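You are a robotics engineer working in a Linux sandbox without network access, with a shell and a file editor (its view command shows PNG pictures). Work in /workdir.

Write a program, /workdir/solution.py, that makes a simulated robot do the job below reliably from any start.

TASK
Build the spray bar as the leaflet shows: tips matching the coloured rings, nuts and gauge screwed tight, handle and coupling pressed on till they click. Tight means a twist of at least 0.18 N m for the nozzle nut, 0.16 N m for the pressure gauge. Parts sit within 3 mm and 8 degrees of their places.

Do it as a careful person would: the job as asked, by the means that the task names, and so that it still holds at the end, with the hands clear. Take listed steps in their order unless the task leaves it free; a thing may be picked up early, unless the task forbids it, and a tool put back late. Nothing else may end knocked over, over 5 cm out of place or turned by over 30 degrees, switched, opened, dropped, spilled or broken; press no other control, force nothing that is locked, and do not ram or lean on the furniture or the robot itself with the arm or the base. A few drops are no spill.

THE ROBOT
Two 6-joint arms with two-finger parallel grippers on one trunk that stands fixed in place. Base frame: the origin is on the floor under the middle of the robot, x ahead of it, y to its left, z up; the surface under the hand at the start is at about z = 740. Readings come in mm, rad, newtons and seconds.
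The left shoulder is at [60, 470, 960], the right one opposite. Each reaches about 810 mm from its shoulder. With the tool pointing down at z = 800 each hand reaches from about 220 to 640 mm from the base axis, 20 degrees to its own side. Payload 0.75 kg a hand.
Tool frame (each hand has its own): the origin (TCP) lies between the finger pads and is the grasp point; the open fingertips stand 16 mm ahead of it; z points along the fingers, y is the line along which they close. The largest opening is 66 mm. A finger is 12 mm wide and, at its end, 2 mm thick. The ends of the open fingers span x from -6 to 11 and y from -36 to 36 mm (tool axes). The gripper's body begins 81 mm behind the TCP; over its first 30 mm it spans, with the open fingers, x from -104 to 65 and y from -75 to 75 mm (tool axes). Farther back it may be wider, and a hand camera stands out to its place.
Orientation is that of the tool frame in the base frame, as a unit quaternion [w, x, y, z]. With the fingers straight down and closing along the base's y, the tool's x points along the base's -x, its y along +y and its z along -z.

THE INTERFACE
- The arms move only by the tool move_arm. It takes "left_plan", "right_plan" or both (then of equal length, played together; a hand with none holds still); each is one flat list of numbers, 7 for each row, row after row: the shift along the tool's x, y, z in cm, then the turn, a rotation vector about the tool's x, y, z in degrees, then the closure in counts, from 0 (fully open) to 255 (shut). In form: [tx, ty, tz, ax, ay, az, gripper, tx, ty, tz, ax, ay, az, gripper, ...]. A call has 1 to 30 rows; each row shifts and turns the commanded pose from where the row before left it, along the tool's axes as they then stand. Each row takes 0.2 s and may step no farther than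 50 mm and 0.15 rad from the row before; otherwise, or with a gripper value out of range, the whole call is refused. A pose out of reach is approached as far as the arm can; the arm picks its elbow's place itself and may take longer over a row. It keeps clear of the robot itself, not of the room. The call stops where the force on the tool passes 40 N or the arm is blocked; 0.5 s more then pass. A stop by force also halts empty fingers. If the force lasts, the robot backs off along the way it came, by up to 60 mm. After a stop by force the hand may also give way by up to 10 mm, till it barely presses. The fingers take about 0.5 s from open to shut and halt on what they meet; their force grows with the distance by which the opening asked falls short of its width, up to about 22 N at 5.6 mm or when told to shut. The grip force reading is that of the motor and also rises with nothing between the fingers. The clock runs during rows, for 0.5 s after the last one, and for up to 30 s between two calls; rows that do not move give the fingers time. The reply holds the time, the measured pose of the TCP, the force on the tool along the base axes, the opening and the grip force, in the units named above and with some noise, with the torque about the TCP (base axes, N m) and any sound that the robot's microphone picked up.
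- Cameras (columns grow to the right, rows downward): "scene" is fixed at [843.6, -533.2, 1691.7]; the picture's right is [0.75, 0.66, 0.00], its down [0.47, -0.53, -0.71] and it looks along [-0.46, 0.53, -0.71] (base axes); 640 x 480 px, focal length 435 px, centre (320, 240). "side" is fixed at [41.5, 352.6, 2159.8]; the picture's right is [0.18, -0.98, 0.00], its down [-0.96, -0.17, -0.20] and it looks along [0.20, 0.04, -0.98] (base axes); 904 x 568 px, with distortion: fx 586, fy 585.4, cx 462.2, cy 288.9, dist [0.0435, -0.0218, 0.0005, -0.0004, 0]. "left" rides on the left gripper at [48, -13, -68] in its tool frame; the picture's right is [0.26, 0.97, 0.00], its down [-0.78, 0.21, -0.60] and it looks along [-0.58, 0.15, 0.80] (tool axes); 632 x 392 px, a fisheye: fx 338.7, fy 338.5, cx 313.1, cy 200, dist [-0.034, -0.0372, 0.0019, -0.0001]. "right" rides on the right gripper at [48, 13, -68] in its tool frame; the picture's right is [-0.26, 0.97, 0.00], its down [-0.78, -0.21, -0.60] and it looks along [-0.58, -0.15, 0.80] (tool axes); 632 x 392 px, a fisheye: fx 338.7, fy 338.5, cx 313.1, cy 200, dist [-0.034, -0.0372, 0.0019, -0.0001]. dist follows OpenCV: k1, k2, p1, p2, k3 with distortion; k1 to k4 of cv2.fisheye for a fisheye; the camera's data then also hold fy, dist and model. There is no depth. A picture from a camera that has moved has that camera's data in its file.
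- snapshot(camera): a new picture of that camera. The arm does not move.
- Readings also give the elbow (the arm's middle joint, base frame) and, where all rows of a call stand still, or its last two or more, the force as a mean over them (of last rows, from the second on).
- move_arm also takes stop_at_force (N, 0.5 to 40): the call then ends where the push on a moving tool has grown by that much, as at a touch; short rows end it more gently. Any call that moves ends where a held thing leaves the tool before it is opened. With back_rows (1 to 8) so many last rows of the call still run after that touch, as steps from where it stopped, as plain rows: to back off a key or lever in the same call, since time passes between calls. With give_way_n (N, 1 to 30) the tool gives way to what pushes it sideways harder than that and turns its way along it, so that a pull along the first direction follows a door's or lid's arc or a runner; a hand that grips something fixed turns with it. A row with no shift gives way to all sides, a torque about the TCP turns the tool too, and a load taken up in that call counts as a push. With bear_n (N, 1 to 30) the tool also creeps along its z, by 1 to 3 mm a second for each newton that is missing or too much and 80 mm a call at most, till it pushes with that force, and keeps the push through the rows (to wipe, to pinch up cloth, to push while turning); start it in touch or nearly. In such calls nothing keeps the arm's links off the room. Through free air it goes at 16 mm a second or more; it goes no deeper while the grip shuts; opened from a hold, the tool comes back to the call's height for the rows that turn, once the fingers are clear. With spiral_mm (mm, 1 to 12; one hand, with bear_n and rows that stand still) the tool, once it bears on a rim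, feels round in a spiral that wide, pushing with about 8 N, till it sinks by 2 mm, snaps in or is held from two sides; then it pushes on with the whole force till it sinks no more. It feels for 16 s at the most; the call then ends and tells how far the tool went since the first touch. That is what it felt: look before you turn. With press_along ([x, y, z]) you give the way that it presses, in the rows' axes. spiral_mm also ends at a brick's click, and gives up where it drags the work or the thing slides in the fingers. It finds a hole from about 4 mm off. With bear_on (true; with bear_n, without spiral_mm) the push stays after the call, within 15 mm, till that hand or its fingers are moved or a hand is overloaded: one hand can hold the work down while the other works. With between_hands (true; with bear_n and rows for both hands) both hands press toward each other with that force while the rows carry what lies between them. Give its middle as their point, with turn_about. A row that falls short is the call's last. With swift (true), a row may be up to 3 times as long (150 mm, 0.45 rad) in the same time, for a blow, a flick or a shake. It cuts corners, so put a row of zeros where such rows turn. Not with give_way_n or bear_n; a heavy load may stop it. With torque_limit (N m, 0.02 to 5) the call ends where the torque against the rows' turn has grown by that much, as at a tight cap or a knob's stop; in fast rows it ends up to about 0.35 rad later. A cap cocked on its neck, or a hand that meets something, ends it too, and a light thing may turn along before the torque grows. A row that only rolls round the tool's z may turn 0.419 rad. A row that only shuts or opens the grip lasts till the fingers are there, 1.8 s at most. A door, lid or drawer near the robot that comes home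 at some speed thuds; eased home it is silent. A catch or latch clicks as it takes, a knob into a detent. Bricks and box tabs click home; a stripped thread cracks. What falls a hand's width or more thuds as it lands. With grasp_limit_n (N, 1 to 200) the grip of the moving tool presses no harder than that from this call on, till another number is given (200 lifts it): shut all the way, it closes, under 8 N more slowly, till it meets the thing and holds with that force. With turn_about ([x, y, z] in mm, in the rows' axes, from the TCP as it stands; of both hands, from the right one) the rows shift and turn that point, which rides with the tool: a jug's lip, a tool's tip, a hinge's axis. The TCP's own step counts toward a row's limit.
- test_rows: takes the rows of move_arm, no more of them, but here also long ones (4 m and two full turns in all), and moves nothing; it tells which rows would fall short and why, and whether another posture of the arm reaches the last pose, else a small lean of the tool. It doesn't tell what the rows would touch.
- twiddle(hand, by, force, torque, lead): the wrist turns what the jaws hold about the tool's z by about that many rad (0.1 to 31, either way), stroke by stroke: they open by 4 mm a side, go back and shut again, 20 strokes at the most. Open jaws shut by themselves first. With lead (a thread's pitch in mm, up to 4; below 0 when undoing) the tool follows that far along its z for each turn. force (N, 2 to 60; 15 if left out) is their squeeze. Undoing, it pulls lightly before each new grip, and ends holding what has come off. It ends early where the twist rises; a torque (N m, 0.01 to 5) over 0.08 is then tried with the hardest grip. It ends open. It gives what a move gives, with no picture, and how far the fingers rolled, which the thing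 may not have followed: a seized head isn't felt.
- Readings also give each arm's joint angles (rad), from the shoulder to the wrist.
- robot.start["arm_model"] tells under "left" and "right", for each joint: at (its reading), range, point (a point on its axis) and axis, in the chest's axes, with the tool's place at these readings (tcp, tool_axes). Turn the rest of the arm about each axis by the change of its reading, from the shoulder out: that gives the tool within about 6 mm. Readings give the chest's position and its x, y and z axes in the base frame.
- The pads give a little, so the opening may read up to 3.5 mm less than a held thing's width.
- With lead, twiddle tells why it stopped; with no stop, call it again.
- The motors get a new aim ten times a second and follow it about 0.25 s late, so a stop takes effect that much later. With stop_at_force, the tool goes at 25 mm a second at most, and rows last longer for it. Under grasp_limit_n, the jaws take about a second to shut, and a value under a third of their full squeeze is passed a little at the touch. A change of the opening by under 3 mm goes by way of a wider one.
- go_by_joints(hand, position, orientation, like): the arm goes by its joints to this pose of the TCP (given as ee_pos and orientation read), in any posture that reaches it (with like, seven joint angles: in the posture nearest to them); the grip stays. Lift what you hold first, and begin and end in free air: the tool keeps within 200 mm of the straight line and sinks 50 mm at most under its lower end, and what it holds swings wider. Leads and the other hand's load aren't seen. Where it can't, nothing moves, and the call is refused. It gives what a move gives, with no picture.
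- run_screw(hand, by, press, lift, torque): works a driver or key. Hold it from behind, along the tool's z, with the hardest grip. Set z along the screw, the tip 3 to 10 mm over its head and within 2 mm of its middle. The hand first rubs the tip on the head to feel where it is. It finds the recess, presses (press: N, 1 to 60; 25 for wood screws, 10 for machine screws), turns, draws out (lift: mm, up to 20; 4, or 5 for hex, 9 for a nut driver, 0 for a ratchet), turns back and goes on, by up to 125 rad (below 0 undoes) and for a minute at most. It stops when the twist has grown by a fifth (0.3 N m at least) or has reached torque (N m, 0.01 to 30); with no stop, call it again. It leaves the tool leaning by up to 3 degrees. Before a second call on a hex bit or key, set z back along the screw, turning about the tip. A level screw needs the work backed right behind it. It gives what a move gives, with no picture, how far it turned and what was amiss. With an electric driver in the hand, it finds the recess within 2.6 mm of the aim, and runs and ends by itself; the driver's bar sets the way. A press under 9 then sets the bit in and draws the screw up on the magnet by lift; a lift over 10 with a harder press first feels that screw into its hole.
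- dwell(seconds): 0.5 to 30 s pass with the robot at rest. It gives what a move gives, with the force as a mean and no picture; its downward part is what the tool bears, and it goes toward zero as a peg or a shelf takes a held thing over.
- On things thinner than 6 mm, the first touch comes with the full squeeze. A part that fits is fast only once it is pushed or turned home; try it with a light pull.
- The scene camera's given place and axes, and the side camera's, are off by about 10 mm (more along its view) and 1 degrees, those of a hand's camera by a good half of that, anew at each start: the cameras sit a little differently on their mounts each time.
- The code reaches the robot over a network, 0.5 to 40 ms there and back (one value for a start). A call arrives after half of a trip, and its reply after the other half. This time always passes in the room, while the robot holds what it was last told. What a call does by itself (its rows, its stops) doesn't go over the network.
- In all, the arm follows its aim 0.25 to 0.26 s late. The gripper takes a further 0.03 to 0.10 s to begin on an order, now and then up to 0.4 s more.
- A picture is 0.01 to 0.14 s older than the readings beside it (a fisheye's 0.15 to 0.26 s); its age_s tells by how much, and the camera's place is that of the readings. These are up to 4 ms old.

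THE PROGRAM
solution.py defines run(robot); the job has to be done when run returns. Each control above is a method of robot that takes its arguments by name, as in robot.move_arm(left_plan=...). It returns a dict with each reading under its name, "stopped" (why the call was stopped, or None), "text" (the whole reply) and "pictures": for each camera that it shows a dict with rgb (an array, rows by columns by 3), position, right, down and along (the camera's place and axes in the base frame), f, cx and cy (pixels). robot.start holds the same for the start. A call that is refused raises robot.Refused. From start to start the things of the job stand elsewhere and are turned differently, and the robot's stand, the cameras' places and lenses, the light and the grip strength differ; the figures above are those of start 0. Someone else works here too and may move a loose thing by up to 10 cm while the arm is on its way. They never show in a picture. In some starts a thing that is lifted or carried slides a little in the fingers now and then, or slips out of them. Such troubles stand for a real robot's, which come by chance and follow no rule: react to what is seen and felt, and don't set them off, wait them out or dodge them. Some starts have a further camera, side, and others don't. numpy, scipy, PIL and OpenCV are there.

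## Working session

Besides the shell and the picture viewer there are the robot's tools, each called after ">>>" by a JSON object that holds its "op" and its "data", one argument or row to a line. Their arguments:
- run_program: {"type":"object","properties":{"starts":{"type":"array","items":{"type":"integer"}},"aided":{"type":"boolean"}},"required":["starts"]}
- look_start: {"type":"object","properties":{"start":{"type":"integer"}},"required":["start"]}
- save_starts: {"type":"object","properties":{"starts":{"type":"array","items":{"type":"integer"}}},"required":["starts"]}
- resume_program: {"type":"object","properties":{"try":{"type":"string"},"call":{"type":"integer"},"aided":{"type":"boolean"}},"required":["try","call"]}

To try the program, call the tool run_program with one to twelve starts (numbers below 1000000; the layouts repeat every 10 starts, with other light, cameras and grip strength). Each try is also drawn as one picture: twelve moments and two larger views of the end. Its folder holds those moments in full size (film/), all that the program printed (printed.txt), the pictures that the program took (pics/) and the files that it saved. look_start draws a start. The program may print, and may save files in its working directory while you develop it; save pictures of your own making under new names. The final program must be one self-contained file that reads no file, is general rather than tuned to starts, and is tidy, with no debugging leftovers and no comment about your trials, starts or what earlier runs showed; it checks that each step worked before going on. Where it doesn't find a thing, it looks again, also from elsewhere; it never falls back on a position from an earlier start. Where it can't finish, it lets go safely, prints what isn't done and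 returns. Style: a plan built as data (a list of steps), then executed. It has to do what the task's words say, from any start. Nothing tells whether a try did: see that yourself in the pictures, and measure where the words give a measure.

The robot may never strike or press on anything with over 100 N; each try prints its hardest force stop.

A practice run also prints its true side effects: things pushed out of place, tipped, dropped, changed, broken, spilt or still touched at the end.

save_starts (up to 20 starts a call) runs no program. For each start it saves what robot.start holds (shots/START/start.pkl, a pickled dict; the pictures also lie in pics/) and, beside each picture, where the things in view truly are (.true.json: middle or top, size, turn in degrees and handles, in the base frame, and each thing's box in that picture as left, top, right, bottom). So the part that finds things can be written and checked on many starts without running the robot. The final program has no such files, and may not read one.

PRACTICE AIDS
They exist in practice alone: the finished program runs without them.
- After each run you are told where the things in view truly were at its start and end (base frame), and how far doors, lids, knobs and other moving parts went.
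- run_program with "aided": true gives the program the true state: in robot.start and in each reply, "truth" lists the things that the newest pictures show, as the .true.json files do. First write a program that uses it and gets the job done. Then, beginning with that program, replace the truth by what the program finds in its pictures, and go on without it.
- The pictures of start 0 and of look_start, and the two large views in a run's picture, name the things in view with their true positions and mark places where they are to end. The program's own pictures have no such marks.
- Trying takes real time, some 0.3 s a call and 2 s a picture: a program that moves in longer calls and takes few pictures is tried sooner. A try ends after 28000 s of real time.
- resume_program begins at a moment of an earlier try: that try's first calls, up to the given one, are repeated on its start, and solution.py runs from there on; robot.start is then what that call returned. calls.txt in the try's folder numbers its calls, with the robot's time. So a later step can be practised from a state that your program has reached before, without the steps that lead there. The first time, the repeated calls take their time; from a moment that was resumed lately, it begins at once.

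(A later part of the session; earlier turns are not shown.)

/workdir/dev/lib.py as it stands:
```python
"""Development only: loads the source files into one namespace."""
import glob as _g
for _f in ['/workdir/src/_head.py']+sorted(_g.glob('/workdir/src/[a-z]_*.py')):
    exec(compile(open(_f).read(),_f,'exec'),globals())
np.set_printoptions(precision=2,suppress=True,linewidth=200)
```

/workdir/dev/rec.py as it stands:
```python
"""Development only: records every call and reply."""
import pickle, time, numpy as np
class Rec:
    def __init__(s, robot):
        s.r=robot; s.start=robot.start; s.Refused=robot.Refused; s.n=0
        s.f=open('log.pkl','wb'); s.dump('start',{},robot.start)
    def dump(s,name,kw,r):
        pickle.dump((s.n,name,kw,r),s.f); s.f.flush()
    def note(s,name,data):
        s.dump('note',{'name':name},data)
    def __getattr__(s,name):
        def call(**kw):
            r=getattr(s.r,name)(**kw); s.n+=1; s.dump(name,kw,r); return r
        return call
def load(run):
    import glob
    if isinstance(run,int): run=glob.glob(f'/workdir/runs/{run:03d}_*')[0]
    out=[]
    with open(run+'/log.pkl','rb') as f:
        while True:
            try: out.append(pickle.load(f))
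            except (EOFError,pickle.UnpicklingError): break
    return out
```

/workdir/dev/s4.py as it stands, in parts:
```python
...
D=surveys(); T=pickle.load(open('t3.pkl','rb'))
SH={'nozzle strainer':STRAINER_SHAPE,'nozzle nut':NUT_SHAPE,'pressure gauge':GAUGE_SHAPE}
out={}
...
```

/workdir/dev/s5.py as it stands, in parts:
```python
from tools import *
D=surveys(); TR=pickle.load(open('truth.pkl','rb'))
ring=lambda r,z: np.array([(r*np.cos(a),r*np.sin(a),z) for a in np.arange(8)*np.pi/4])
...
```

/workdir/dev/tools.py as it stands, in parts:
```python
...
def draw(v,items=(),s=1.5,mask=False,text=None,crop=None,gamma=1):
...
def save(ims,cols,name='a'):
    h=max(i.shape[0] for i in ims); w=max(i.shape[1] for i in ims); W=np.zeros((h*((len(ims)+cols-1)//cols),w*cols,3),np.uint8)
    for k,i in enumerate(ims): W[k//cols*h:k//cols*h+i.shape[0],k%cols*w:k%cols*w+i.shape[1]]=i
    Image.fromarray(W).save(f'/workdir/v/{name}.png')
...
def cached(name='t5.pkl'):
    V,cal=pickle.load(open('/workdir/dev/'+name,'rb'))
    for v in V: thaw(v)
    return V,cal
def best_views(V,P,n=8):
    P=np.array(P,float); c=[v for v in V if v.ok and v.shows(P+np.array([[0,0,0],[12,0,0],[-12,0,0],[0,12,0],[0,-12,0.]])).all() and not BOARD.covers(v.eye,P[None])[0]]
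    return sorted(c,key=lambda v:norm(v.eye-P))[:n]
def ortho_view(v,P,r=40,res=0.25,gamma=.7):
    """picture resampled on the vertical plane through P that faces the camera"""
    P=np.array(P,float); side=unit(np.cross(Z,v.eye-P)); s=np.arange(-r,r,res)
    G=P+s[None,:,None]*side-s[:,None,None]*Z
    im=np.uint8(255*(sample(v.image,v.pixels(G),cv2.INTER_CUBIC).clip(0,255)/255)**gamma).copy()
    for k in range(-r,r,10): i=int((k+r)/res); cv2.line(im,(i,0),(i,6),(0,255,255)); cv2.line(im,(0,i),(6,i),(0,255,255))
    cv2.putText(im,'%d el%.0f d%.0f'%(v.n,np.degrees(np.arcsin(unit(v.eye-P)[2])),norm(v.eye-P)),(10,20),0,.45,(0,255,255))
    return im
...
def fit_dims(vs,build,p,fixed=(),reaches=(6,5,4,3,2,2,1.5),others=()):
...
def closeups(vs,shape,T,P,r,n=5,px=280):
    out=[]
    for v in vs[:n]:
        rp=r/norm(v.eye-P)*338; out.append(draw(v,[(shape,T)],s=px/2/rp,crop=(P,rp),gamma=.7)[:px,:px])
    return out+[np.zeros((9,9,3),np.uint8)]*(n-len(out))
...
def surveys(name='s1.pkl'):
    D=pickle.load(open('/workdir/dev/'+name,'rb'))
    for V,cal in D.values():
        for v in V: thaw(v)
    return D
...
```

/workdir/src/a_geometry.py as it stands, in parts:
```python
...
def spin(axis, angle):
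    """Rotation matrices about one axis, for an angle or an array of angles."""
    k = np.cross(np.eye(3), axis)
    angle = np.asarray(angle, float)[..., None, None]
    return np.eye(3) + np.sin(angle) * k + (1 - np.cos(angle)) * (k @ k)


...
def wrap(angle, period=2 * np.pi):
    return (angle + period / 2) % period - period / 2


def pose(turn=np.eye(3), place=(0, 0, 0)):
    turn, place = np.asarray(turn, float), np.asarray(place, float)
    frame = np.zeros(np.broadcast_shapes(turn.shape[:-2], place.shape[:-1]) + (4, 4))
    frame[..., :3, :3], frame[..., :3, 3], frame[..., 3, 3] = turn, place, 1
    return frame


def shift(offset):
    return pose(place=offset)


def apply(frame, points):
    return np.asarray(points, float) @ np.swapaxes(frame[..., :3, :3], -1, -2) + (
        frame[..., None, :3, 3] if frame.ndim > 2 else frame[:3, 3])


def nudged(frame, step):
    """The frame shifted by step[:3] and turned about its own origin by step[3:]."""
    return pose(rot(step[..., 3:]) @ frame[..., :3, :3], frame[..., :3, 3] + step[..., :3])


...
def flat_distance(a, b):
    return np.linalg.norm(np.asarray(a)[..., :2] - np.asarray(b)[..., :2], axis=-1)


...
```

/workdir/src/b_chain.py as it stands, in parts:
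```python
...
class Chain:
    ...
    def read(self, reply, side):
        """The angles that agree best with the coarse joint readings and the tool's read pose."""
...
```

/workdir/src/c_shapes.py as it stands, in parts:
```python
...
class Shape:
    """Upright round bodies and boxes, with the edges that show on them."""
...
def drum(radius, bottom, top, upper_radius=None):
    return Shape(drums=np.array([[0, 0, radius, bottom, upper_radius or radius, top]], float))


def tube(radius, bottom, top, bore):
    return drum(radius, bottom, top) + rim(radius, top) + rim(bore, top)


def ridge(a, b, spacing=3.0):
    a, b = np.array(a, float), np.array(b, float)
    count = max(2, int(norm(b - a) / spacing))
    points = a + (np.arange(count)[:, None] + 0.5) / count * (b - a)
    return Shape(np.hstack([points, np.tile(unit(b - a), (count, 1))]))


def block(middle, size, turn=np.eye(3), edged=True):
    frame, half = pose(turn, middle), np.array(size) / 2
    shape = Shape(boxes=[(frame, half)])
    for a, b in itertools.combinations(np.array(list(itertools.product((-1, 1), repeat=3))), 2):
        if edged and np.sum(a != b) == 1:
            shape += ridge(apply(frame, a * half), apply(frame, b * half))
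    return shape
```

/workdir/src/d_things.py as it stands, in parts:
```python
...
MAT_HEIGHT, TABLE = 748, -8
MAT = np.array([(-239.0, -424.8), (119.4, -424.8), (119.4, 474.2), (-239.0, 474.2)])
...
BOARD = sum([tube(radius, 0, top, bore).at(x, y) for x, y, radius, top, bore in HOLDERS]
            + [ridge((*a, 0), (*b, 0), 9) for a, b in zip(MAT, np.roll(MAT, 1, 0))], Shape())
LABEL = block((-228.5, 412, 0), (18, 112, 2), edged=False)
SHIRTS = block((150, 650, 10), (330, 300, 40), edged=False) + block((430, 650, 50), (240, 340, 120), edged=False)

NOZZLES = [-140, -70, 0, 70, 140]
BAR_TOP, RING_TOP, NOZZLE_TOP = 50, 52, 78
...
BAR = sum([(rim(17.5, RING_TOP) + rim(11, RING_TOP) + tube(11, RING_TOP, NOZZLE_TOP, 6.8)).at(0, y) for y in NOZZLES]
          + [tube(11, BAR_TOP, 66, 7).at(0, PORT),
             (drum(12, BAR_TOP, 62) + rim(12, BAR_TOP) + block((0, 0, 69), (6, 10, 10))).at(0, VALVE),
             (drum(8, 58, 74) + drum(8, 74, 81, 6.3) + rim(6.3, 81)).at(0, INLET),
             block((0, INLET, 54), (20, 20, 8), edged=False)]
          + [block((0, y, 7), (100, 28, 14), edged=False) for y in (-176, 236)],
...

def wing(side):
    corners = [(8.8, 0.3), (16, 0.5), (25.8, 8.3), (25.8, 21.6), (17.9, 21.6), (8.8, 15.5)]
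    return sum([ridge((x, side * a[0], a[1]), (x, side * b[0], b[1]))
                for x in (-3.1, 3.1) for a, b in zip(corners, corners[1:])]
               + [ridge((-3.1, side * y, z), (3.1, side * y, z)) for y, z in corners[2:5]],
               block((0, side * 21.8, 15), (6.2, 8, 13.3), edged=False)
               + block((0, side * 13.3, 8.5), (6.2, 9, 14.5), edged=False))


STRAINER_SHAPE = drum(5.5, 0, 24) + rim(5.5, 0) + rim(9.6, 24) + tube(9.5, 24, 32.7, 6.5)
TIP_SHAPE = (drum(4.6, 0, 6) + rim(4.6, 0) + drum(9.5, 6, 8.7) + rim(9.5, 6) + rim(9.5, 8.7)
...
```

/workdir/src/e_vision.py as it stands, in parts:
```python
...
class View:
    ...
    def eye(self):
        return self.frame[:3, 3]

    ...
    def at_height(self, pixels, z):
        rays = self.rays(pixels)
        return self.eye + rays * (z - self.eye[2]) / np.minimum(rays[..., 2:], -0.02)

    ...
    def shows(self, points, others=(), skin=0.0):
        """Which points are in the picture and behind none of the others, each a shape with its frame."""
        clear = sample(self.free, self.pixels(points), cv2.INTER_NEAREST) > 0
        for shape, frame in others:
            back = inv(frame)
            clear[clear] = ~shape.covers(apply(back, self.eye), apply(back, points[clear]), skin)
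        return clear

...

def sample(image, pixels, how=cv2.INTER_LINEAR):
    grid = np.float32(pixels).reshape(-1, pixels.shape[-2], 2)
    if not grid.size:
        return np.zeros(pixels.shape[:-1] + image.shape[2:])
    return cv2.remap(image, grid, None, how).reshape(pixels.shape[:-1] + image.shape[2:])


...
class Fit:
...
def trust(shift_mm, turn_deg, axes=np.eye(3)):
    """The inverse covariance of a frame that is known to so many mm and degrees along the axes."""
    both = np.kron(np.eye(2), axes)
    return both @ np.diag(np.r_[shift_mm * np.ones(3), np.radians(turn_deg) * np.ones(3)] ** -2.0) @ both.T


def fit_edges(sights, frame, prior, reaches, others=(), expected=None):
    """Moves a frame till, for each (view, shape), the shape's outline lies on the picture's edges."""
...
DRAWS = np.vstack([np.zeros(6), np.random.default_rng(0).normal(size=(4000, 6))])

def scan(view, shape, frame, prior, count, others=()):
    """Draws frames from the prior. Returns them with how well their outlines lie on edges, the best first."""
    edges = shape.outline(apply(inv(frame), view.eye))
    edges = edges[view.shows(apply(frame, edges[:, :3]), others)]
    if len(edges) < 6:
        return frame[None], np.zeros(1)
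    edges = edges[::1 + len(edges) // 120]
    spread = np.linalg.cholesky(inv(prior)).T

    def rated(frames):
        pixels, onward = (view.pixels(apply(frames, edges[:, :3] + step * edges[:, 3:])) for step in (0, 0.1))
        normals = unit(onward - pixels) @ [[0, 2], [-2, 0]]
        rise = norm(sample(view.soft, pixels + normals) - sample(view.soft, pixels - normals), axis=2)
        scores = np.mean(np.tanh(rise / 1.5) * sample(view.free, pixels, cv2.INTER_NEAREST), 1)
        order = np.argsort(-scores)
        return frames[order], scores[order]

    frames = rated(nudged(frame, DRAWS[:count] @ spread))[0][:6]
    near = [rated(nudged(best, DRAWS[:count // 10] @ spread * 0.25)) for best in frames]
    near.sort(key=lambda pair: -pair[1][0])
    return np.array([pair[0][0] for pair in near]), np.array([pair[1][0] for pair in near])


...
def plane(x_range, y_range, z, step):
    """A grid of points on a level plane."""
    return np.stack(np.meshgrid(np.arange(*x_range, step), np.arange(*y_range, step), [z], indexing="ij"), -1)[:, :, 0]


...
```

View /workdir/v/a.png

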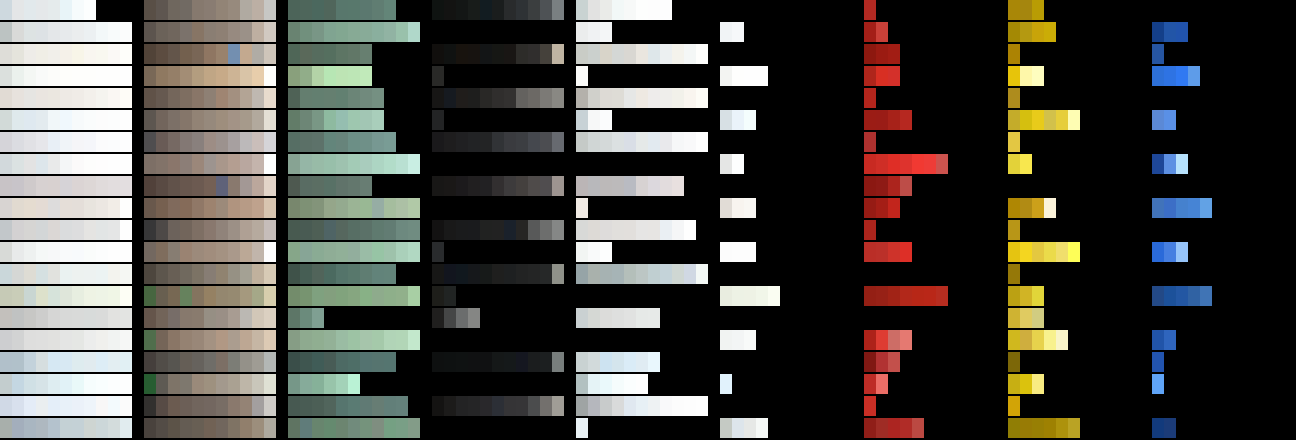

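```bash
cd /workdir/dev; cat > s6.py <<'E'
from tools import *
V,cal=cached(); ims=[]
def build(p):
    sh=(drum(4.6,0,6)+rim(4.6,0)+drum(p['rf'],p['z0'],p['z1'])+rim(p['rf'],p['z0'])+rim(p['rf'],p['z1'])+drum(p['r0'],p['z1'],p['z2'],p['r1'])+rim(p['r1'],p['z2'])+rim(p['r2'],p['z3']))
    return sh,shift((p['x'],p['y'],0))
for xy in((-166,-46),(-83,-275),(92,-133),(104,-186)):
    vs=best_views(V,(*xy,10),8)
    p,(sh,T)=fit_dims(vs,build,dict(x=xy[0],y=xy[1],rf=9.5,z0=6,z1=8.7,r0=6.7,r1=6.3,z2=19.5,r2=4.8,z3=22.2),reaches=(3,2,2,1.5,1.5))
    ims+=[ortho_view(v,T[:3,3]+Z*11,r=20,res=.14) for v in vs[:3]]+closeups(vs,sh,T,T[:3,3]+Z*11,20,n=3)
save(ims,6)
E
python3 s6.py
```

```text
{'x': -166.01, 'y': -46.03, 'rf': 9.54, 'z0': 6.63, 'z1': 9.12, 'r0': 6.21, 'r1': 6.52, 'z2': 19.85, 'r2': 4.95, 'z3': 22.51} med 0.21
{'x': -83.0, 'y': -275.05, 'rf': 9.51, 'z0': 6.05, 'z1': 8.73, 'r0': 6.21, 'r1': 6.42, 'z2': 20.44, 'r2': 4.95, 'z3': 22.46} med 0.21
{'x': 92.11, 'y': -133.18, 'rf': 9.87, 'z0': 8.6, 'z1': 8.69, 'r0': 6.28, 'r1': 6.74, 'z2': 19.5, 'r2': 5.41, 'z3': 22.34} med 0.17
{'x': 104.01, 'y': -186.21, 'rf': 9.57, 'z0': 8.66, 'z1': 8.72, 'r0': 6.19, 'r1': 6.55, 'z2': 20.28, 'r2': 5.08, 'z3': 22.33} med 0.16
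```

View /workdir/v/a.png

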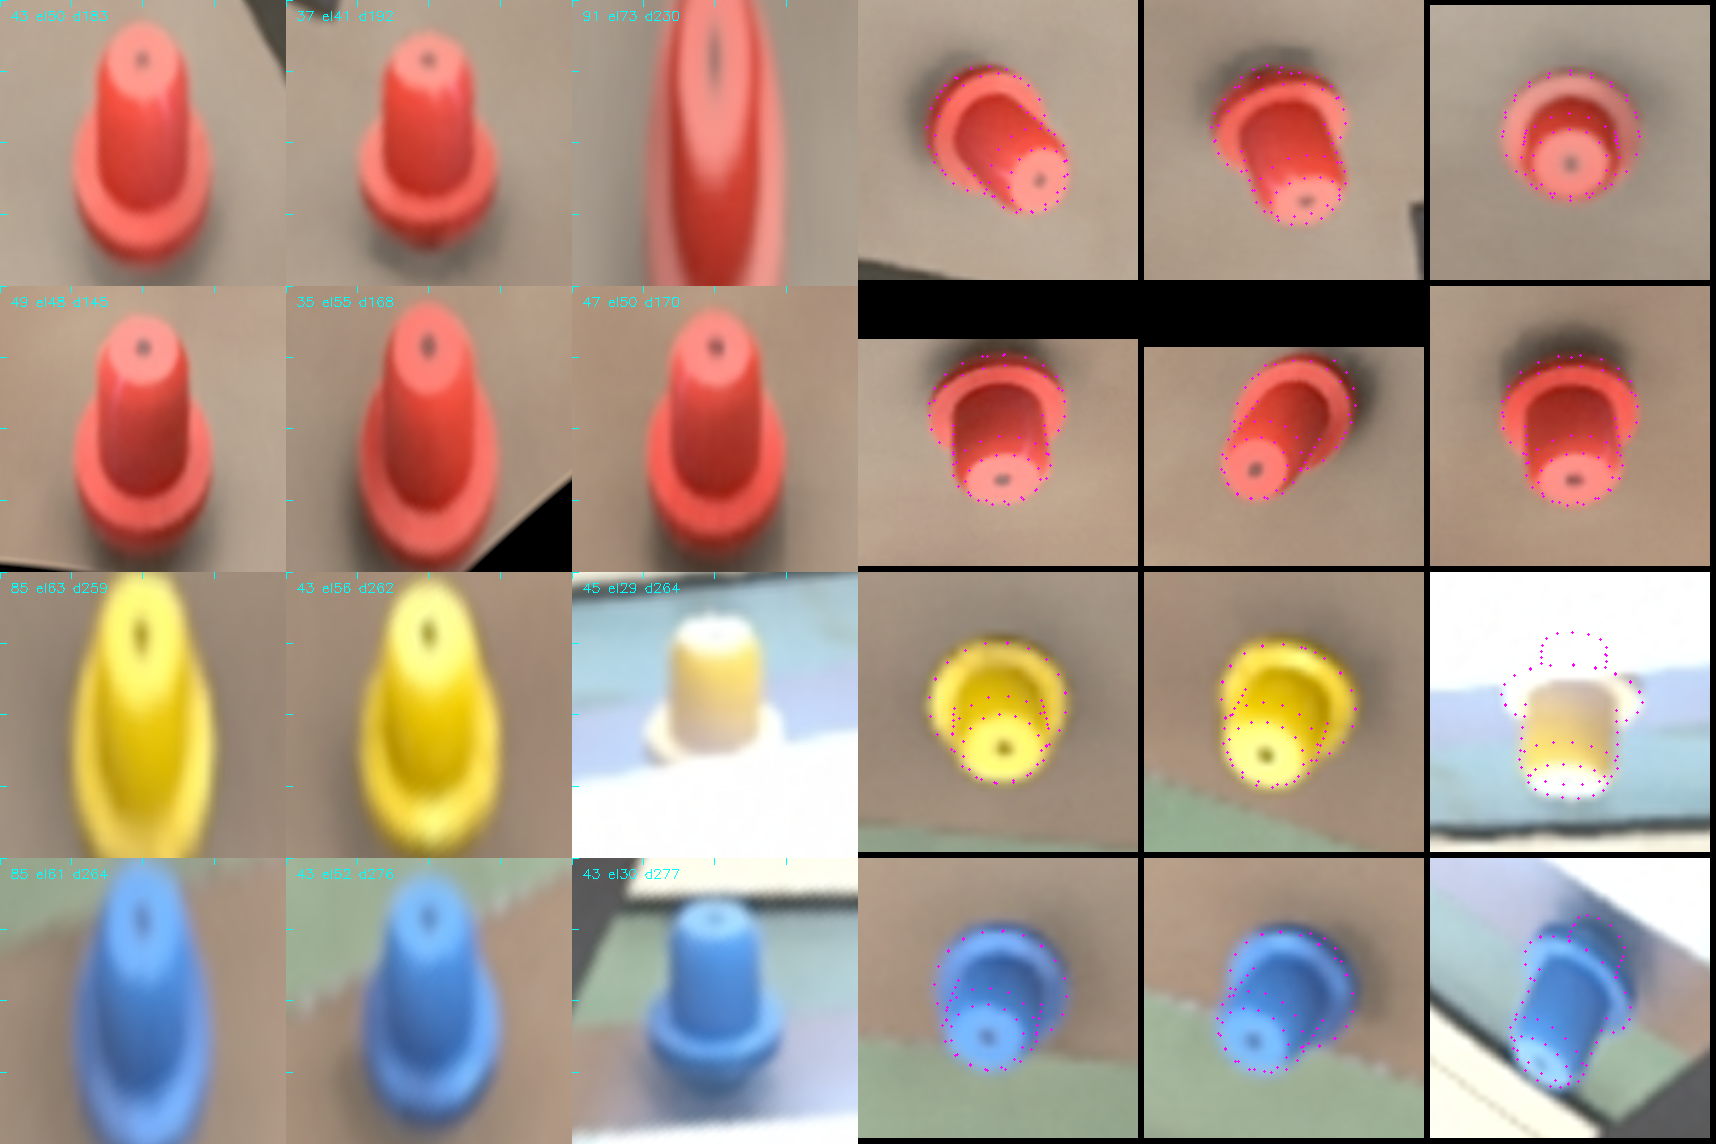

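```bash
cd /workdir; python3 - <<'E'
p='src/d_things.py'; s=open(p).read()
a=s.index('STRAINER_SHAPE')
s=s[:a]+'''@dataclass(eq=False)
class Kind:
    """A kind of loose part. Its frame lies on its axis where it is gripped, so far above its foot."""

    name: str
    shape: Shape
    foot: float
    tone: object        # "white", "dark" or a hue in degrees
    size: float         # the radius of the patch that has this tone
    rests: tuple        # the tilts in degrees at which it can lie, besides standing
    grips: tuple        # each: width, turn about the axis, height in its frame, fingertips beyond that
    round: bool = True

    def __post_init__(self):
        self.shape = self.shape.at(0, 0, -self.foot)

    def resting(self, tilt, heading=0.0, place=(0, 0, 0)):
        """Its frames when it rests at a place with this tilt."""
        turn = spin(Y, np.radians(tilt))
        height = -np.min(self.shape.edges[:, :3] @ turn[2])
        return pose(spin(Z, heading) @ turn, place + Z * height)


STRAINER = Kind("strainer", drum(5.5, 0, 24) + rim(5.5, 0) + rim(9.6, 24) + tube(9.5, 24, 32.7, 6.5),
                28.4, "white", 9, (82, 180), ((19, 0, 0, 3.5),))
TIPS = [Kind(colour + " tip", drum(4.6, 0, 6) + rim(4.6, 0) + rim(9.5, 6) + tube(9.5, 6, 8.7, 6.4)
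             + drum(6.4, 8.7, 20) + drum(6.4, 20, 22.4, 5) + rim(5, 22.4), 7.4, hue, 9, (105, 180), ((19, 0, 0, 3.5),))
        for colour, hue in (("red", 3), ("yellow", 50), ("blue", 215))]
NUT = Kind("nut", rim(15.5, 0) + rim(12, 0) + tube(15.5, 0, 24, 6.8), 12, "dark", 15, (90, 180), ((31, 0, 0, 7),))
GAUGE = Kind("gauge", drum(5.1, 0, 24.8) + rim(5.1, 0) + drum(24.8, 24.8, 44.5) + rim(24.8, 24.8) + rim(23.7, 46.1),
             34, "white", 23, (52, 90, 180), ((50, 0, 0, 9),))
COUPLING = Kind("coupling", drum(14.9, 0, 25) + rim(14.9, 0) + rim(14.9, 25) + drum(13.9, 25, 35.6) + rim(13.9, 35.6)
                + rim(6.6, 40.7) + tube(6.6, 40.7, 58, 3.5), 19, 132, 15, (90,), ((30, 0, 0, 6),))
HANDLE = Kind("handle", block((0, 0, 7.75), (15.8, 17.6, 15.5)) + wing(1) + wing(-1),
              9, 23, 11, (90, 180), ((51.6, 0, 6, 6.5), (15.8, np.pi / 2, 0, 5)), round=False)
KINDS = [STRAINER, *TIPS, NUT, GAUGE, COUPLING, HANDLE]
'''
s=s.replace('''NOZZLES = [''','''SHEET = pose(spin(Y, np.radians(30)), (0, 0, TABLE))
EASEL = (block(apply(SHEET, (1, 0, 148.5)), (2, 420, 297), SHEET[:3, :3], edged=False)
         + block((222, 0, 120), (2, 420, 297), SHEET[:3, :3].T, edged=False)
         + sum([ridge(*apply(SHEET, ends), 8) for ends in
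                ([(0, -210, 0), (0, 210, 0)], [(0, -210, 0), (0, -210, 150)], [(0, 210, 150), (0, 210, 0)])], Shape()))

NOZZLES = [''',1)
s=s.replace('''def wing(''','''def floor(points):
    """The height of the mat or the table under the points."""
    points = np.asarray(points)[..., :2]
    return np.where(np.all((points > MAT[0]) & (points < MAT[2]), -1), 0.0, TABLE)


def wing(''',1)
open(p,'w').write(s)
E
cat > src/h_finding.py <<'E'
# ---------------------------------------------------------------- finding the loose parts and the easel

BENCH_X, BENCH_Y = (-264, 330), (-540, 620)


def toned(colours, tone):
    """How strongly colours have a tone; 1 more stands for a clear difference."""
    if tone == "white":
        return 3.0 * np.log(colours.min(-1) + 30)
    if tone == "dark":
        return -2.5 * np.log(colours.max(-1) + 30)
    hue, _, value = np.moveaxis(cv2.cvtColor(np.float32(colours), cv2.COLOR_RGB2HSV), -1, 0)
    width = 12 if tone < 90 else 25
    return 4.0 * np.ptp(colours, axis=-1) / (value + 30) * np.exp(-(wrap(hue - tone, 360) / width) ** 2 / 2)


def patches(view, kinds, others):
    """Where the bench shows a patch of a kind's tone and size: (strength, kind, pixel), the strongest first."""
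    grid = plane(BENCH_X, BENCH_Y, 12, 2.0)
    pixels = view.pixels(grid)
    colours = sample(view.image, pixels)
    free = np.float32(sample(view.free, pixels, cv2.INTER_NEAREST) * (norm(grid - view.eye, axis=2) < 560))
    circle = np.exp(2j * np.pi * np.arange(16) / 16)
    found = []
    for kind in kinds:
        share, tone = (cv2.GaussianBlur(layer, (0, 0), kind.size / 4) for layer in (free, free * toned(colours, kind.tone)))
        tone = np.where(share > 0.3, tone / (share + 1e-6), np.float32(-99))
        cells = np.argwhere((tone == cv2.dilate(tone, np.ones((int(kind.size) | 1,) * 2))) & (share > 0.7))
        around = (cells @ [1j, 1])[:, None] + circle * (0.9 * kind.size + 2)
        around = sample(tone, np.stack([around.real, around.imag], -1), cv2.INTER_NEAREST, cv2.BORDER_REPLICATE)
        around = np.sort(np.where(around > -99, around, 99), 1)
        strength = tone[tuple(cells.T)] - around[np.arange(len(cells)), np.sum(around < 99, 1) * 2 // 3]
        cells, strength = tuple(cells[strength > 0.5].T), strength[strength > 0.5]
        clear = view.shows(view.at_height(pixels[cells], -5), others, -3.0)
        found += [(value, kind, pixel) for value, pixel in zip(strength[clear], pixels[cells][clear])]
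    return sorted(found, key=lambda patch: -patch[0])


def rest_prior(kind, frame, spread):
    """How well the frame of a part that rests on the bench is known, given its place to so many mm."""
    on_edge = np.ptp(floor(frame[:3, 3] + 18 * np.array([X + Y, X - Y, -X - Y, Y - X]))) > 0
    standing = abs(frame[2, 2]) > 0.99
    tilt = 12 if on_edge else 0.5 if standing else 3
    return trust((spread, spread, 4 if on_edge else 0.7), (tilt, tilt, 1 if standing and kind.round else 10))


def recognise(view, kind, pixel, others):
    """The fit of a part of this kind that shows at the pixel, standing or lying."""
    starts = []
    for tilt in (0, *kind.rests):
        count = 16 if tilt % 180 else 1 if kind.round else 8
        for heading in np.arange(count) * np.pi / 8:
            height = kind.resting(tilt)[2, 3]
            ground = floor(view.at_height(pixel, height))
            frame = kind.resting(tilt, heading, view.at_height(pixel, ground + height) - Z * height)
            prior = rest_prior(kind, frame, 0.45 * kind.size)
            frames, scores = scan(view, kind.shape, frame, prior, 200 if count == 1 else 60, seeds=1 + 2 * (count == 1))
            starts += [(score + 0.1 * (tilt == 0), start, frame, prior) for score, start in zip(scores, frames)]
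        starts.sort(key=lambda start: -start[0])
        fits = [fit_edges([(view, kind.shape)], start, prior, (4, 3, 2, 1.5), others, frame)
                for _, start, frame, prior in starts[:3 if tilt == 0 else 5]] if tilt in (0, kind.rests[-1]) else []
        if fits:
            best = max(fits, key=lambda fit: fit.score + 0.04 * (fit.frame[2, 2] > 0.9))
            if best.score > 0.75:
                break
    return best


def find_easel(views):
    """The frame of the leaflet's easel, from where the bright sheet borders on the table."""
    edges = EASEL.edges[::2]
    inward = 5 * np.cross(SHEET[:3, 0], edges[:, 3:])
    places = plane((125, 290), (-180, 180), 0, 5.0).reshape(-1, 3)
    frames = pose(spin(Z, np.radians(np.arange(-20, 21, 2.0)))[:, None], places).reshape(-1, 4, 4)
    scores = np.zeros(len(frames))
    for view, part in itertools.product(views, np.array_split(np.arange(len(frames)), 8)):
        paper = np.log(view.image.min(2) + 20) - 2 * np.ptp(view.image, axis=2) / (view.image.max(2) + 20)
        inside, outside = (view.pixels(apply(frames[part], edges[:, :3] + side * inward)) for side in (1, -1))
        free = sample(view.free, inside, cv2.INTER_NEAREST) * sample(view.free, outside, cv2.INTER_NEAREST)
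        scores[part] += np.sum(free * np.tanh(2 * (sample(paper, inside) - sample(paper, outside))), 1)
    return fit_edges([(view, EASEL) for view in views], frames[scores.argmax()], trust((5, 5, 0.3), (0.3, 0.3, 2)),
                     (6, 4, 3, 2))
E
python3 - <<'E'
p='/workdir/src/e_vision.py'; s=open(p).read()
s=s.replace("def sample(image, pixels, how=cv2.INTER_LINEAR):","def sample(image, pixels, how=cv2.INTER_LINEAR, border=cv2.BORDER_CONSTANT):")
s=s.replace("cv2.remap(image, grid, None, how)","cv2.remap(image, grid, None, how, borderMode=border)")
s=s.replace('''    grid = np.float32(pixels).reshape(-1, pixels.shape[-2], 2)
    if not grid.size:
        return np.zeros(pixels.shape[:-1] + image.shape[2:])
''','''    if not pixels.size:
        return np.zeros(pixels.shape[:-1] + image.shape[2:])
    grid = np.float32(pixels).reshape(-1, pixels.shape[-2], 2)
''')
s=s.replace("def scan(view, shape, frame, prior, count, others=()):","def scan(view, shape, frame, prior, count, others=(), seeds=6):")
s=s.replace("[0][:6]\n    near = [rated(nudged(best, DRAWS[:count // 10] @ spread * 0.25))","[0][:seeds]\n    near = [rated(nudged(best, DRAWS[:20 + count // 10] @ spread * 0.25))")
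open(p,'w').write(s)
E
cd dev; cat > s7.py <<'E'
from tools import *
D=surveys(); ims=[]; out={}
for s,(V,cal) in D.items():
    t=time.time(); f=find_easel([V[2],V[9]]); print(s,f.frame[:3,3],np.degrees(gap(f.frame,np.eye(4))[3:]),'%.2f'%f.score,f.count,'%.1fs'%(time.time()-t)); out[s]=f.frame
    ims+=[draw(v,[(EASEL,f.frame)],s=.6) for v in (V[2],V[9])]
save(ims,5); pickle.dump(out,open('easels.pkl','wb'))
E
python3 s7.py
```

```text
20 [175.54 -42.01   0.03] [-0.04 -0.01 -4.81] 0.60 82 0.9s
21 [124.45 -10.07  -0.03] [-0.15 -0.    0.25] 0.48 141 0.9s
22 [171.45  -0.18   0.01] [0.   0.04 0.21] 0.68 89 0.9s
23 [154.22  48.84   0.01] [-0.05  0.    0.21] 0.61 140 0.9s
24 [124.86 -56.52  -0.04] [-0.03  0.04  0.1 ] 0.33 133 0.8s
25 [176.53   5.51   0.26] [ 0.12 -0.01 -5.09] 0.55 158 0.8s
26 [178.4   69.14   0.09] [-0.11 -0.01 -2.05] 0.66 92 0.8s
27 [179.17 -10.78  -0.01] [-0.05 -0.02  0.76] 0.50 102 0.8s
28 [186.23  41.53   0.08] [ 0.35 -0.03  5.69] 0.63 113 0.8s
29 [186.62  -3.65   0.26] [ -0.51  -0.   -13.07] 0.51 125 0.8s
```

View /workdir/v/a.png

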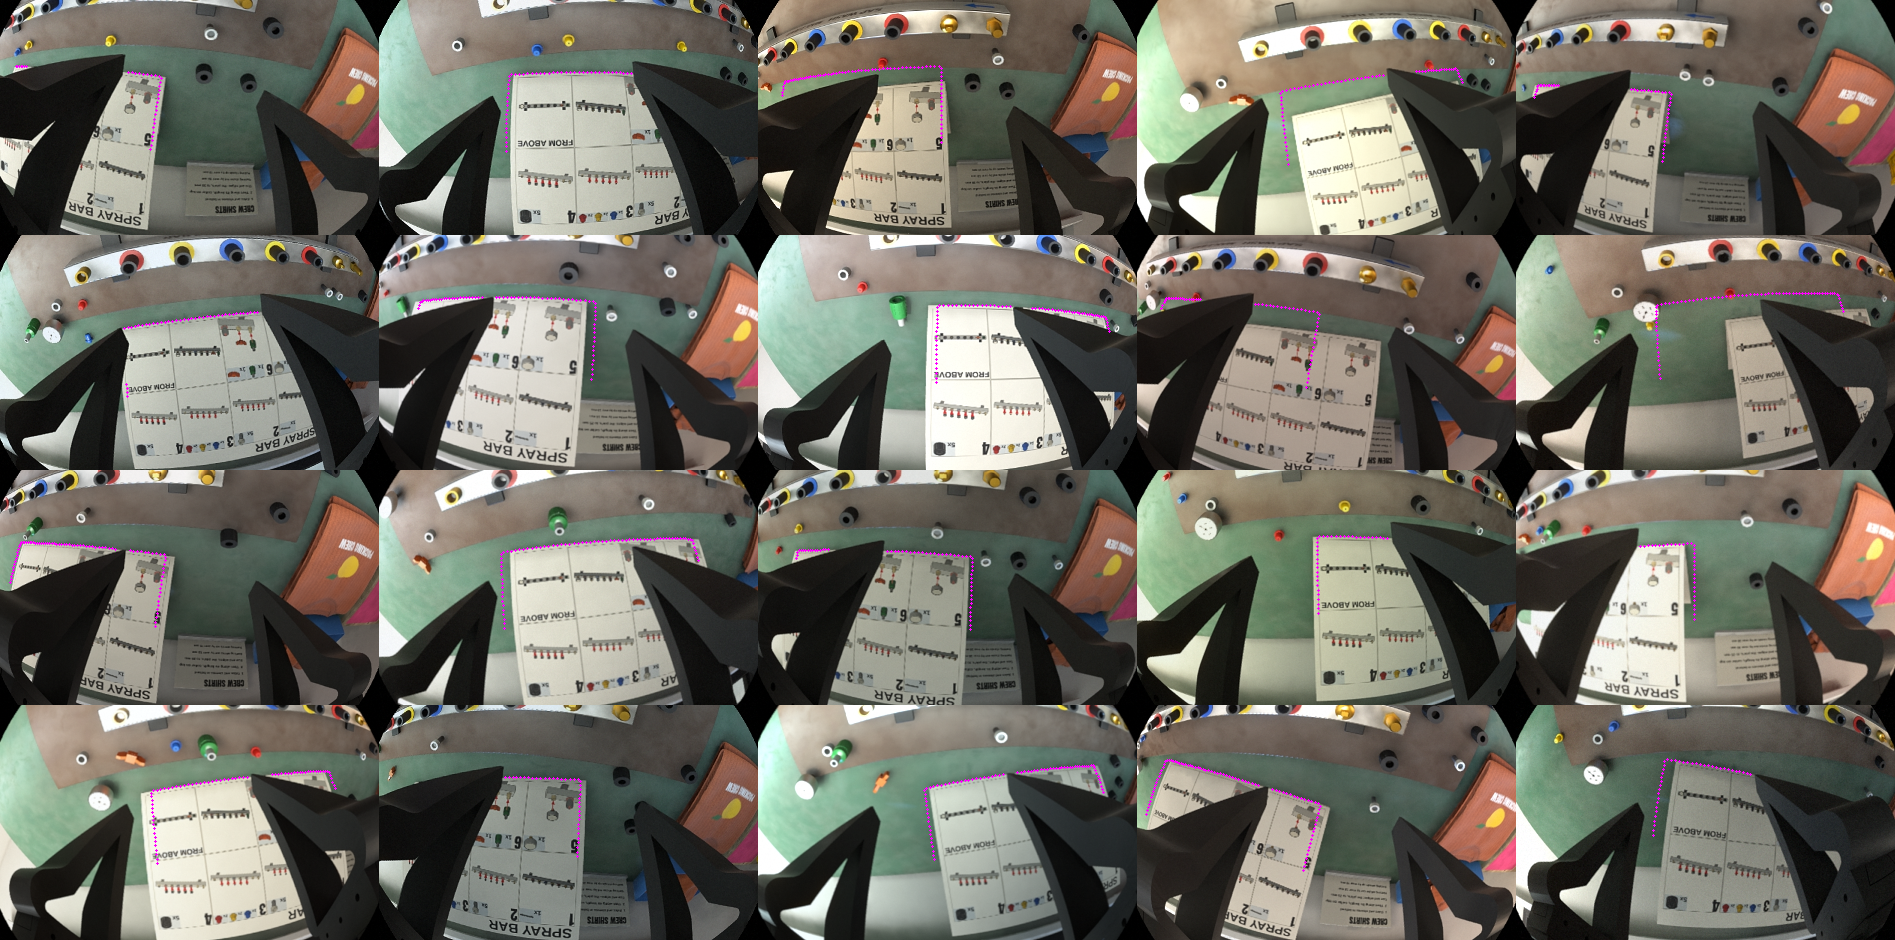

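```bash
cd /workdir; python3 - <<'E'
p='src/d_things.py'; s=open(p).read()
s=s.replace("([(0, -210, 0), (0, 210, 0)], [(0, -210, 0), (0, -210, 150)], [(0, 210, 150), (0, 210, 0)])","([(0, -210, 150), (0, -210, 0)], [(0, -210, 0), (0, 210, 0)], [(0, 210, 0), (0, 210, 150)])")
open(p,'w').write(s)
p='src/h_finding.py'; s=open(p).read()
s=s.replace("np.tanh(2 * (sample(paper, inside) - sample(paper, outside)))","np.clip(sample(paper, inside) - sample(paper, outside), -1, 1)")
open(p,'w').write(s)
E
cd dev; python3 s7.py; cat > s8.py <<'E'
from tools import *
D=surveys(); TR=pickle.load(open('truth.pkl','rb')); E=pickle.load(open('easels.pkl','rb')); I=np.eye(4)
rows=[]; ims=[]; t0=time.time(); tp=0
for s in map(int,sys.argv[1].split(',')):
    V=D[s][0]; others=[(BOARD,I),(BAR,I),(LABEL,I),(SHIRTS,I),(EASEL,E[s])]
    tr=[(n.replace('nozzle ','').replace('spray ','').replace('pressure ',''),c,t) for n,c,t in TR[s-20][1]]
    for v in V:
        t=time.time(); P=patches(v,KINDS,others); tp+=time.time()-t; hit=set()
        for st,k,px in P:
            f=recognise(v,k,px,others); p=f.frame[:3,3]; j=min(range(len(tr)),key=lambda j:flat_distance(tr[j][1],p)); d=flat_distance(tr[j][1],p)
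            true=d<14 and tr[j][0]==k.name; 
            if true: hit.add(j)
            rows.append(dict(s=s,n=v.n,k=k.name,st=st,sc=f.score,seen=f.seen,cnt=f.count,true=true,near=tr[j][0] if d<30 else '',d=d,tilt=np.degrees(np.arccos(f.frame[2,2])),tt=tr[j][2],dist=norm(p-v.eye),frame=f.frame,px=px))
        for j,(n,c,t) in enumerate(tr):
            if j not in hit and v.shows(c+np.array([[16,0,0],[-16,0,0],[0,16,0],[0,-16,0],[0,0,16.],[0,0,-12]]),others).all() and norm(c-v.eye)<480: print('MISS',s,v.n,n,c,'dist %.0f'%norm(c-v.eye))
pickle.dump(rows,open('s8.pkl','wb')); print('time',time.time()-t0,'patches',tp,len(rows))
E
python3 s8.py 20,21,22,23,24,25,26,27,28,29; cat > s9.py <<'E'
from tools import *
R=pickle.load(open('s8.pkl','rb')); q=lambda x:np.percentile(x,[0,5,25,50,95,100]) if len(x) else ''
for k in KINDS:
    r=[x for x in R if x['k']==k.name]; T=[x for x in r if x['true']]; F=[x for x in r if not x['true']]
    print(k.name,len(T),len(F)); 
    if T: print('   true st',q([x['st'] for x in T]),'sc',q([x['sc'] for x in T]),'d',q([x['d'] for x in T]),'tilt wrong',sum(abs(x['tilt']-x['tt'])>20 for x in T))
    if F: print('   false st',q([x['st'] for x in F]),'sc',q([x['sc'] for x in F]))
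E
python3 s9.py
```

```text
20 [176.09 -33.54   0.25] [-0.6  -0.31 -5.24] 0.80 82 1.0s
21 [178.5   -2.75   0.15] [-0.68 -0.27  4.32] 0.81 83 1.0s
22 [171.39  -9.71   0.11] [-0.48 -0.02 -0.22] 0.86 84 1.0s
23 [154.01  31.74   0.3 ] [-0.35 -0.4   0.01] 0.72 139 1.1s
24 [178.    82.46   0.21] [ 0.96 -0.24  3.4 ] 0.84 105 1.2s
25 [177.63  23.64   0.86] [-1.01 -0.6  -5.98] 0.78 160 1.1s
26 [177.78  61.76   0.39] [ 0.5  -0.38 -1.58] 0.68 93 1.2s
27 [179.17 -31.81   0.24] [-1.48 -0.32 -0.28] 0.73 101 1.1s
28 [184.77  51.75   0.55] [ 0.1  -0.54  5.47] 0.75 114 1.1s
29 [190.62  16.59   0.75] [ -0.97  -0.6  -13.39] 0.77 123 1.2s
MISS 20 13 strainer [-177.9   167.99   16.  ] dist 424
MISS 21 15 strainer [ 76.18 298.06  16.  ] dist 420
MISS 21 26 gauge [  69.15 -395.94   23.  ] dist 363
MISS 22 5 strainer [-74.84  91.02  16.  ] dist 323
MISS 22 7 strainer [ 99.22 283.96  16.  ] dist 373
MISS 22 26 gauge [ 108.02 -348.04   23.  ] dist 378
MISS 23 11 nut [-19.92 384.98  12.  ] dist 318
MISS 23 13 strainer [-185.91  246.97   16.  ] dist 380
MISS 23 13 strainer [ 48.08 367.99  16.  ] dist 449
MISS 25 13 strainer [-138.04  218.05   16.  ] dist 441
MISS 25 15 strainer [-138.04  218.05   16.  ] dist 362
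MISS 25 18 strainer [-138.04  218.05   16.  ] dist 424
MISS 26 11 strainer [-192.77  307.91   16.  ] dist 350
MISS 26 24 gauge [  96.09 -330.15   23.  ] dist 341
MISS 27 3 strainer [-112.56  278.19   16.  ] dist 354
MISS 27 7 strainer [103.44 287.07  16.  ] dist 349
MISS 27 15 strainer [103.44 287.07  16.  ] dist 407
MISS 27 15 strainer [-163.51  383.21   16.  ] dist 274
MISS 28 11 nut [-29.15 354.03  12.  ] dist 312
MISS 28 28 strainer [-108.83 -124.03   16.  ] dist 440
MISS 29 5 strainer [190.26 307.03   8.  ] dist 377
MISS 29 5 nut [ 85.26 303.04  12.  ] dist 301
MISS 29 11 nut [-25.73 348.04  12.  ] dist 313
MISS 29 15 nut [-176.73  400.05   12.  ] dist 274
time 99.00744938850403 patches 18.83100724220276 1123
strainer 141 126
   true st [0.51 0.81 1.08 1.28 1.61 1.69] sc [0.38 0.43 0.52 0.58 0.75 0.8 ] d [ 0.02  0.14  0.39  0.82  5.47 13.24] tilt wrong 10
   false st [0.5  0.52 0.63 0.79 1.59 2.57] sc [0.19 0.36 0.43 0.48 0.63 0.71]
red tip 68 42
   true st [0.82 1.44 2.04 2.2  2.46 2.49] sc [0.44 0.67 0.74 0.78 0.87 0.91] d [0.03 0.13 0.3  0.49 3.22 6.67] tilt wrong 0
   false st [0.5  0.54 0.57 0.71 0.96 1.23] sc [0.32 0.34 0.41 0.44 0.55 0.6 ]
yellow tip 63 8
   true st [0.55 0.78 1.75 2.05 2.58 2.72] sc [0.4  0.56 0.66 0.7  0.82 0.84] d [ 0.06  0.12  0.28  0.6   2.41 10.07] tilt wrong 4
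   false st [0.53 0.54 0.56 0.61 0.73 0.78] sc [0.24 0.25 0.33 0.36 0.42 0.44]
blue tip 39 16
   true st [1.02 1.49 1.8  1.97 2.32 2.37] sc [0.47 0.52 0.7  0.78 0.87 0.89] d [0.11 0.18 0.3  0.48 4.78 7.36] tilt wrong 4
   false st [0.5  0.5  0.55 0.64 1.18 1.19] sc [0.22 0.22 0.32 0.39 0.56 0.6 ]
nut 203 198
   true st [0.5  0.74 1.16 1.43 2.11 2.99] sc [0.26 0.53 0.64 0.75 0.9  0.95] d [0.02 0.19 0.49 0.89 4.56 9.86] tilt wrong 2
   false st [0.5  0.52 0.62 0.75 1.38 1.73] sc [0.14 0.22 0.32 0.42 0.66 0.79]
gauge 33 87
   true st [0.61 0.9  1.21 1.47 2.05 2.21] sc [0.48 0.48 0.62 0.68 0.85 0.88] d [ 0.11  0.16  0.52  0.95 10.42 12.65] tilt wrong 2
   false st [0.5  0.52 0.57 0.65 1.01 1.79] sc [0.08 0.15 0.24 0.3  0.54 0.65]
coupling 0 40
   false st [0.73 0.77 0.93 1.05 1.45 1.5 ] sc [0.51 0.58 0.71 0.77 0.86 0.87]
handle 0 59
   false st [0.51 0.54 0.86 1.13 2.09 2.41] sc [0.15 0.23 0.3  0.46 0.81 0.86]
```

```bash
cd /workdir/dev; cat > s10.py <<'E'
from tools import *
R=pickle.load(open('s8.pkl','rb')); D=surveys(); K={k.name:k for k in KINDS}
sel=sorted([x for x in R if eval(sys.argv[1])],key=lambda x:eval(sys.argv[2]))[:int(sys.argv[3]) if len(sys.argv)>3 else 48]; ims=[]
for x in sel:
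    v=[v for v in D[x['s']][0] if v.n==x['n']][0]; P=x['frame'][:3,3]; rp=(K[x['k']].size*1.2+18)/x['dist']*338
    im=draw(v,[(K[x['k']].shape,x['frame'])],s=75/rp,crop=(P,rp))[:150,:150].copy()
    cv2.putText(im,'%d/%d %s'%(x['s'],x['n'],x['k']),(2,10),0,.4,(0,255,255)); cv2.putText(im,'st%.1f sc%.2f se%.1f t%d'%(x['st'],x['sc'],x['seen'],x['tilt']),(2,146),0,.38,(0,255,255)); ims.append(im)
save(ims,12)
E
python3 s10.py "not x['true'] and x['sc']>.5 and not (x['k'] in('coupling','handle') and x['sc']>.68)" "(x['k'],-x['sc'])" 132
```

```text
(no output)
```

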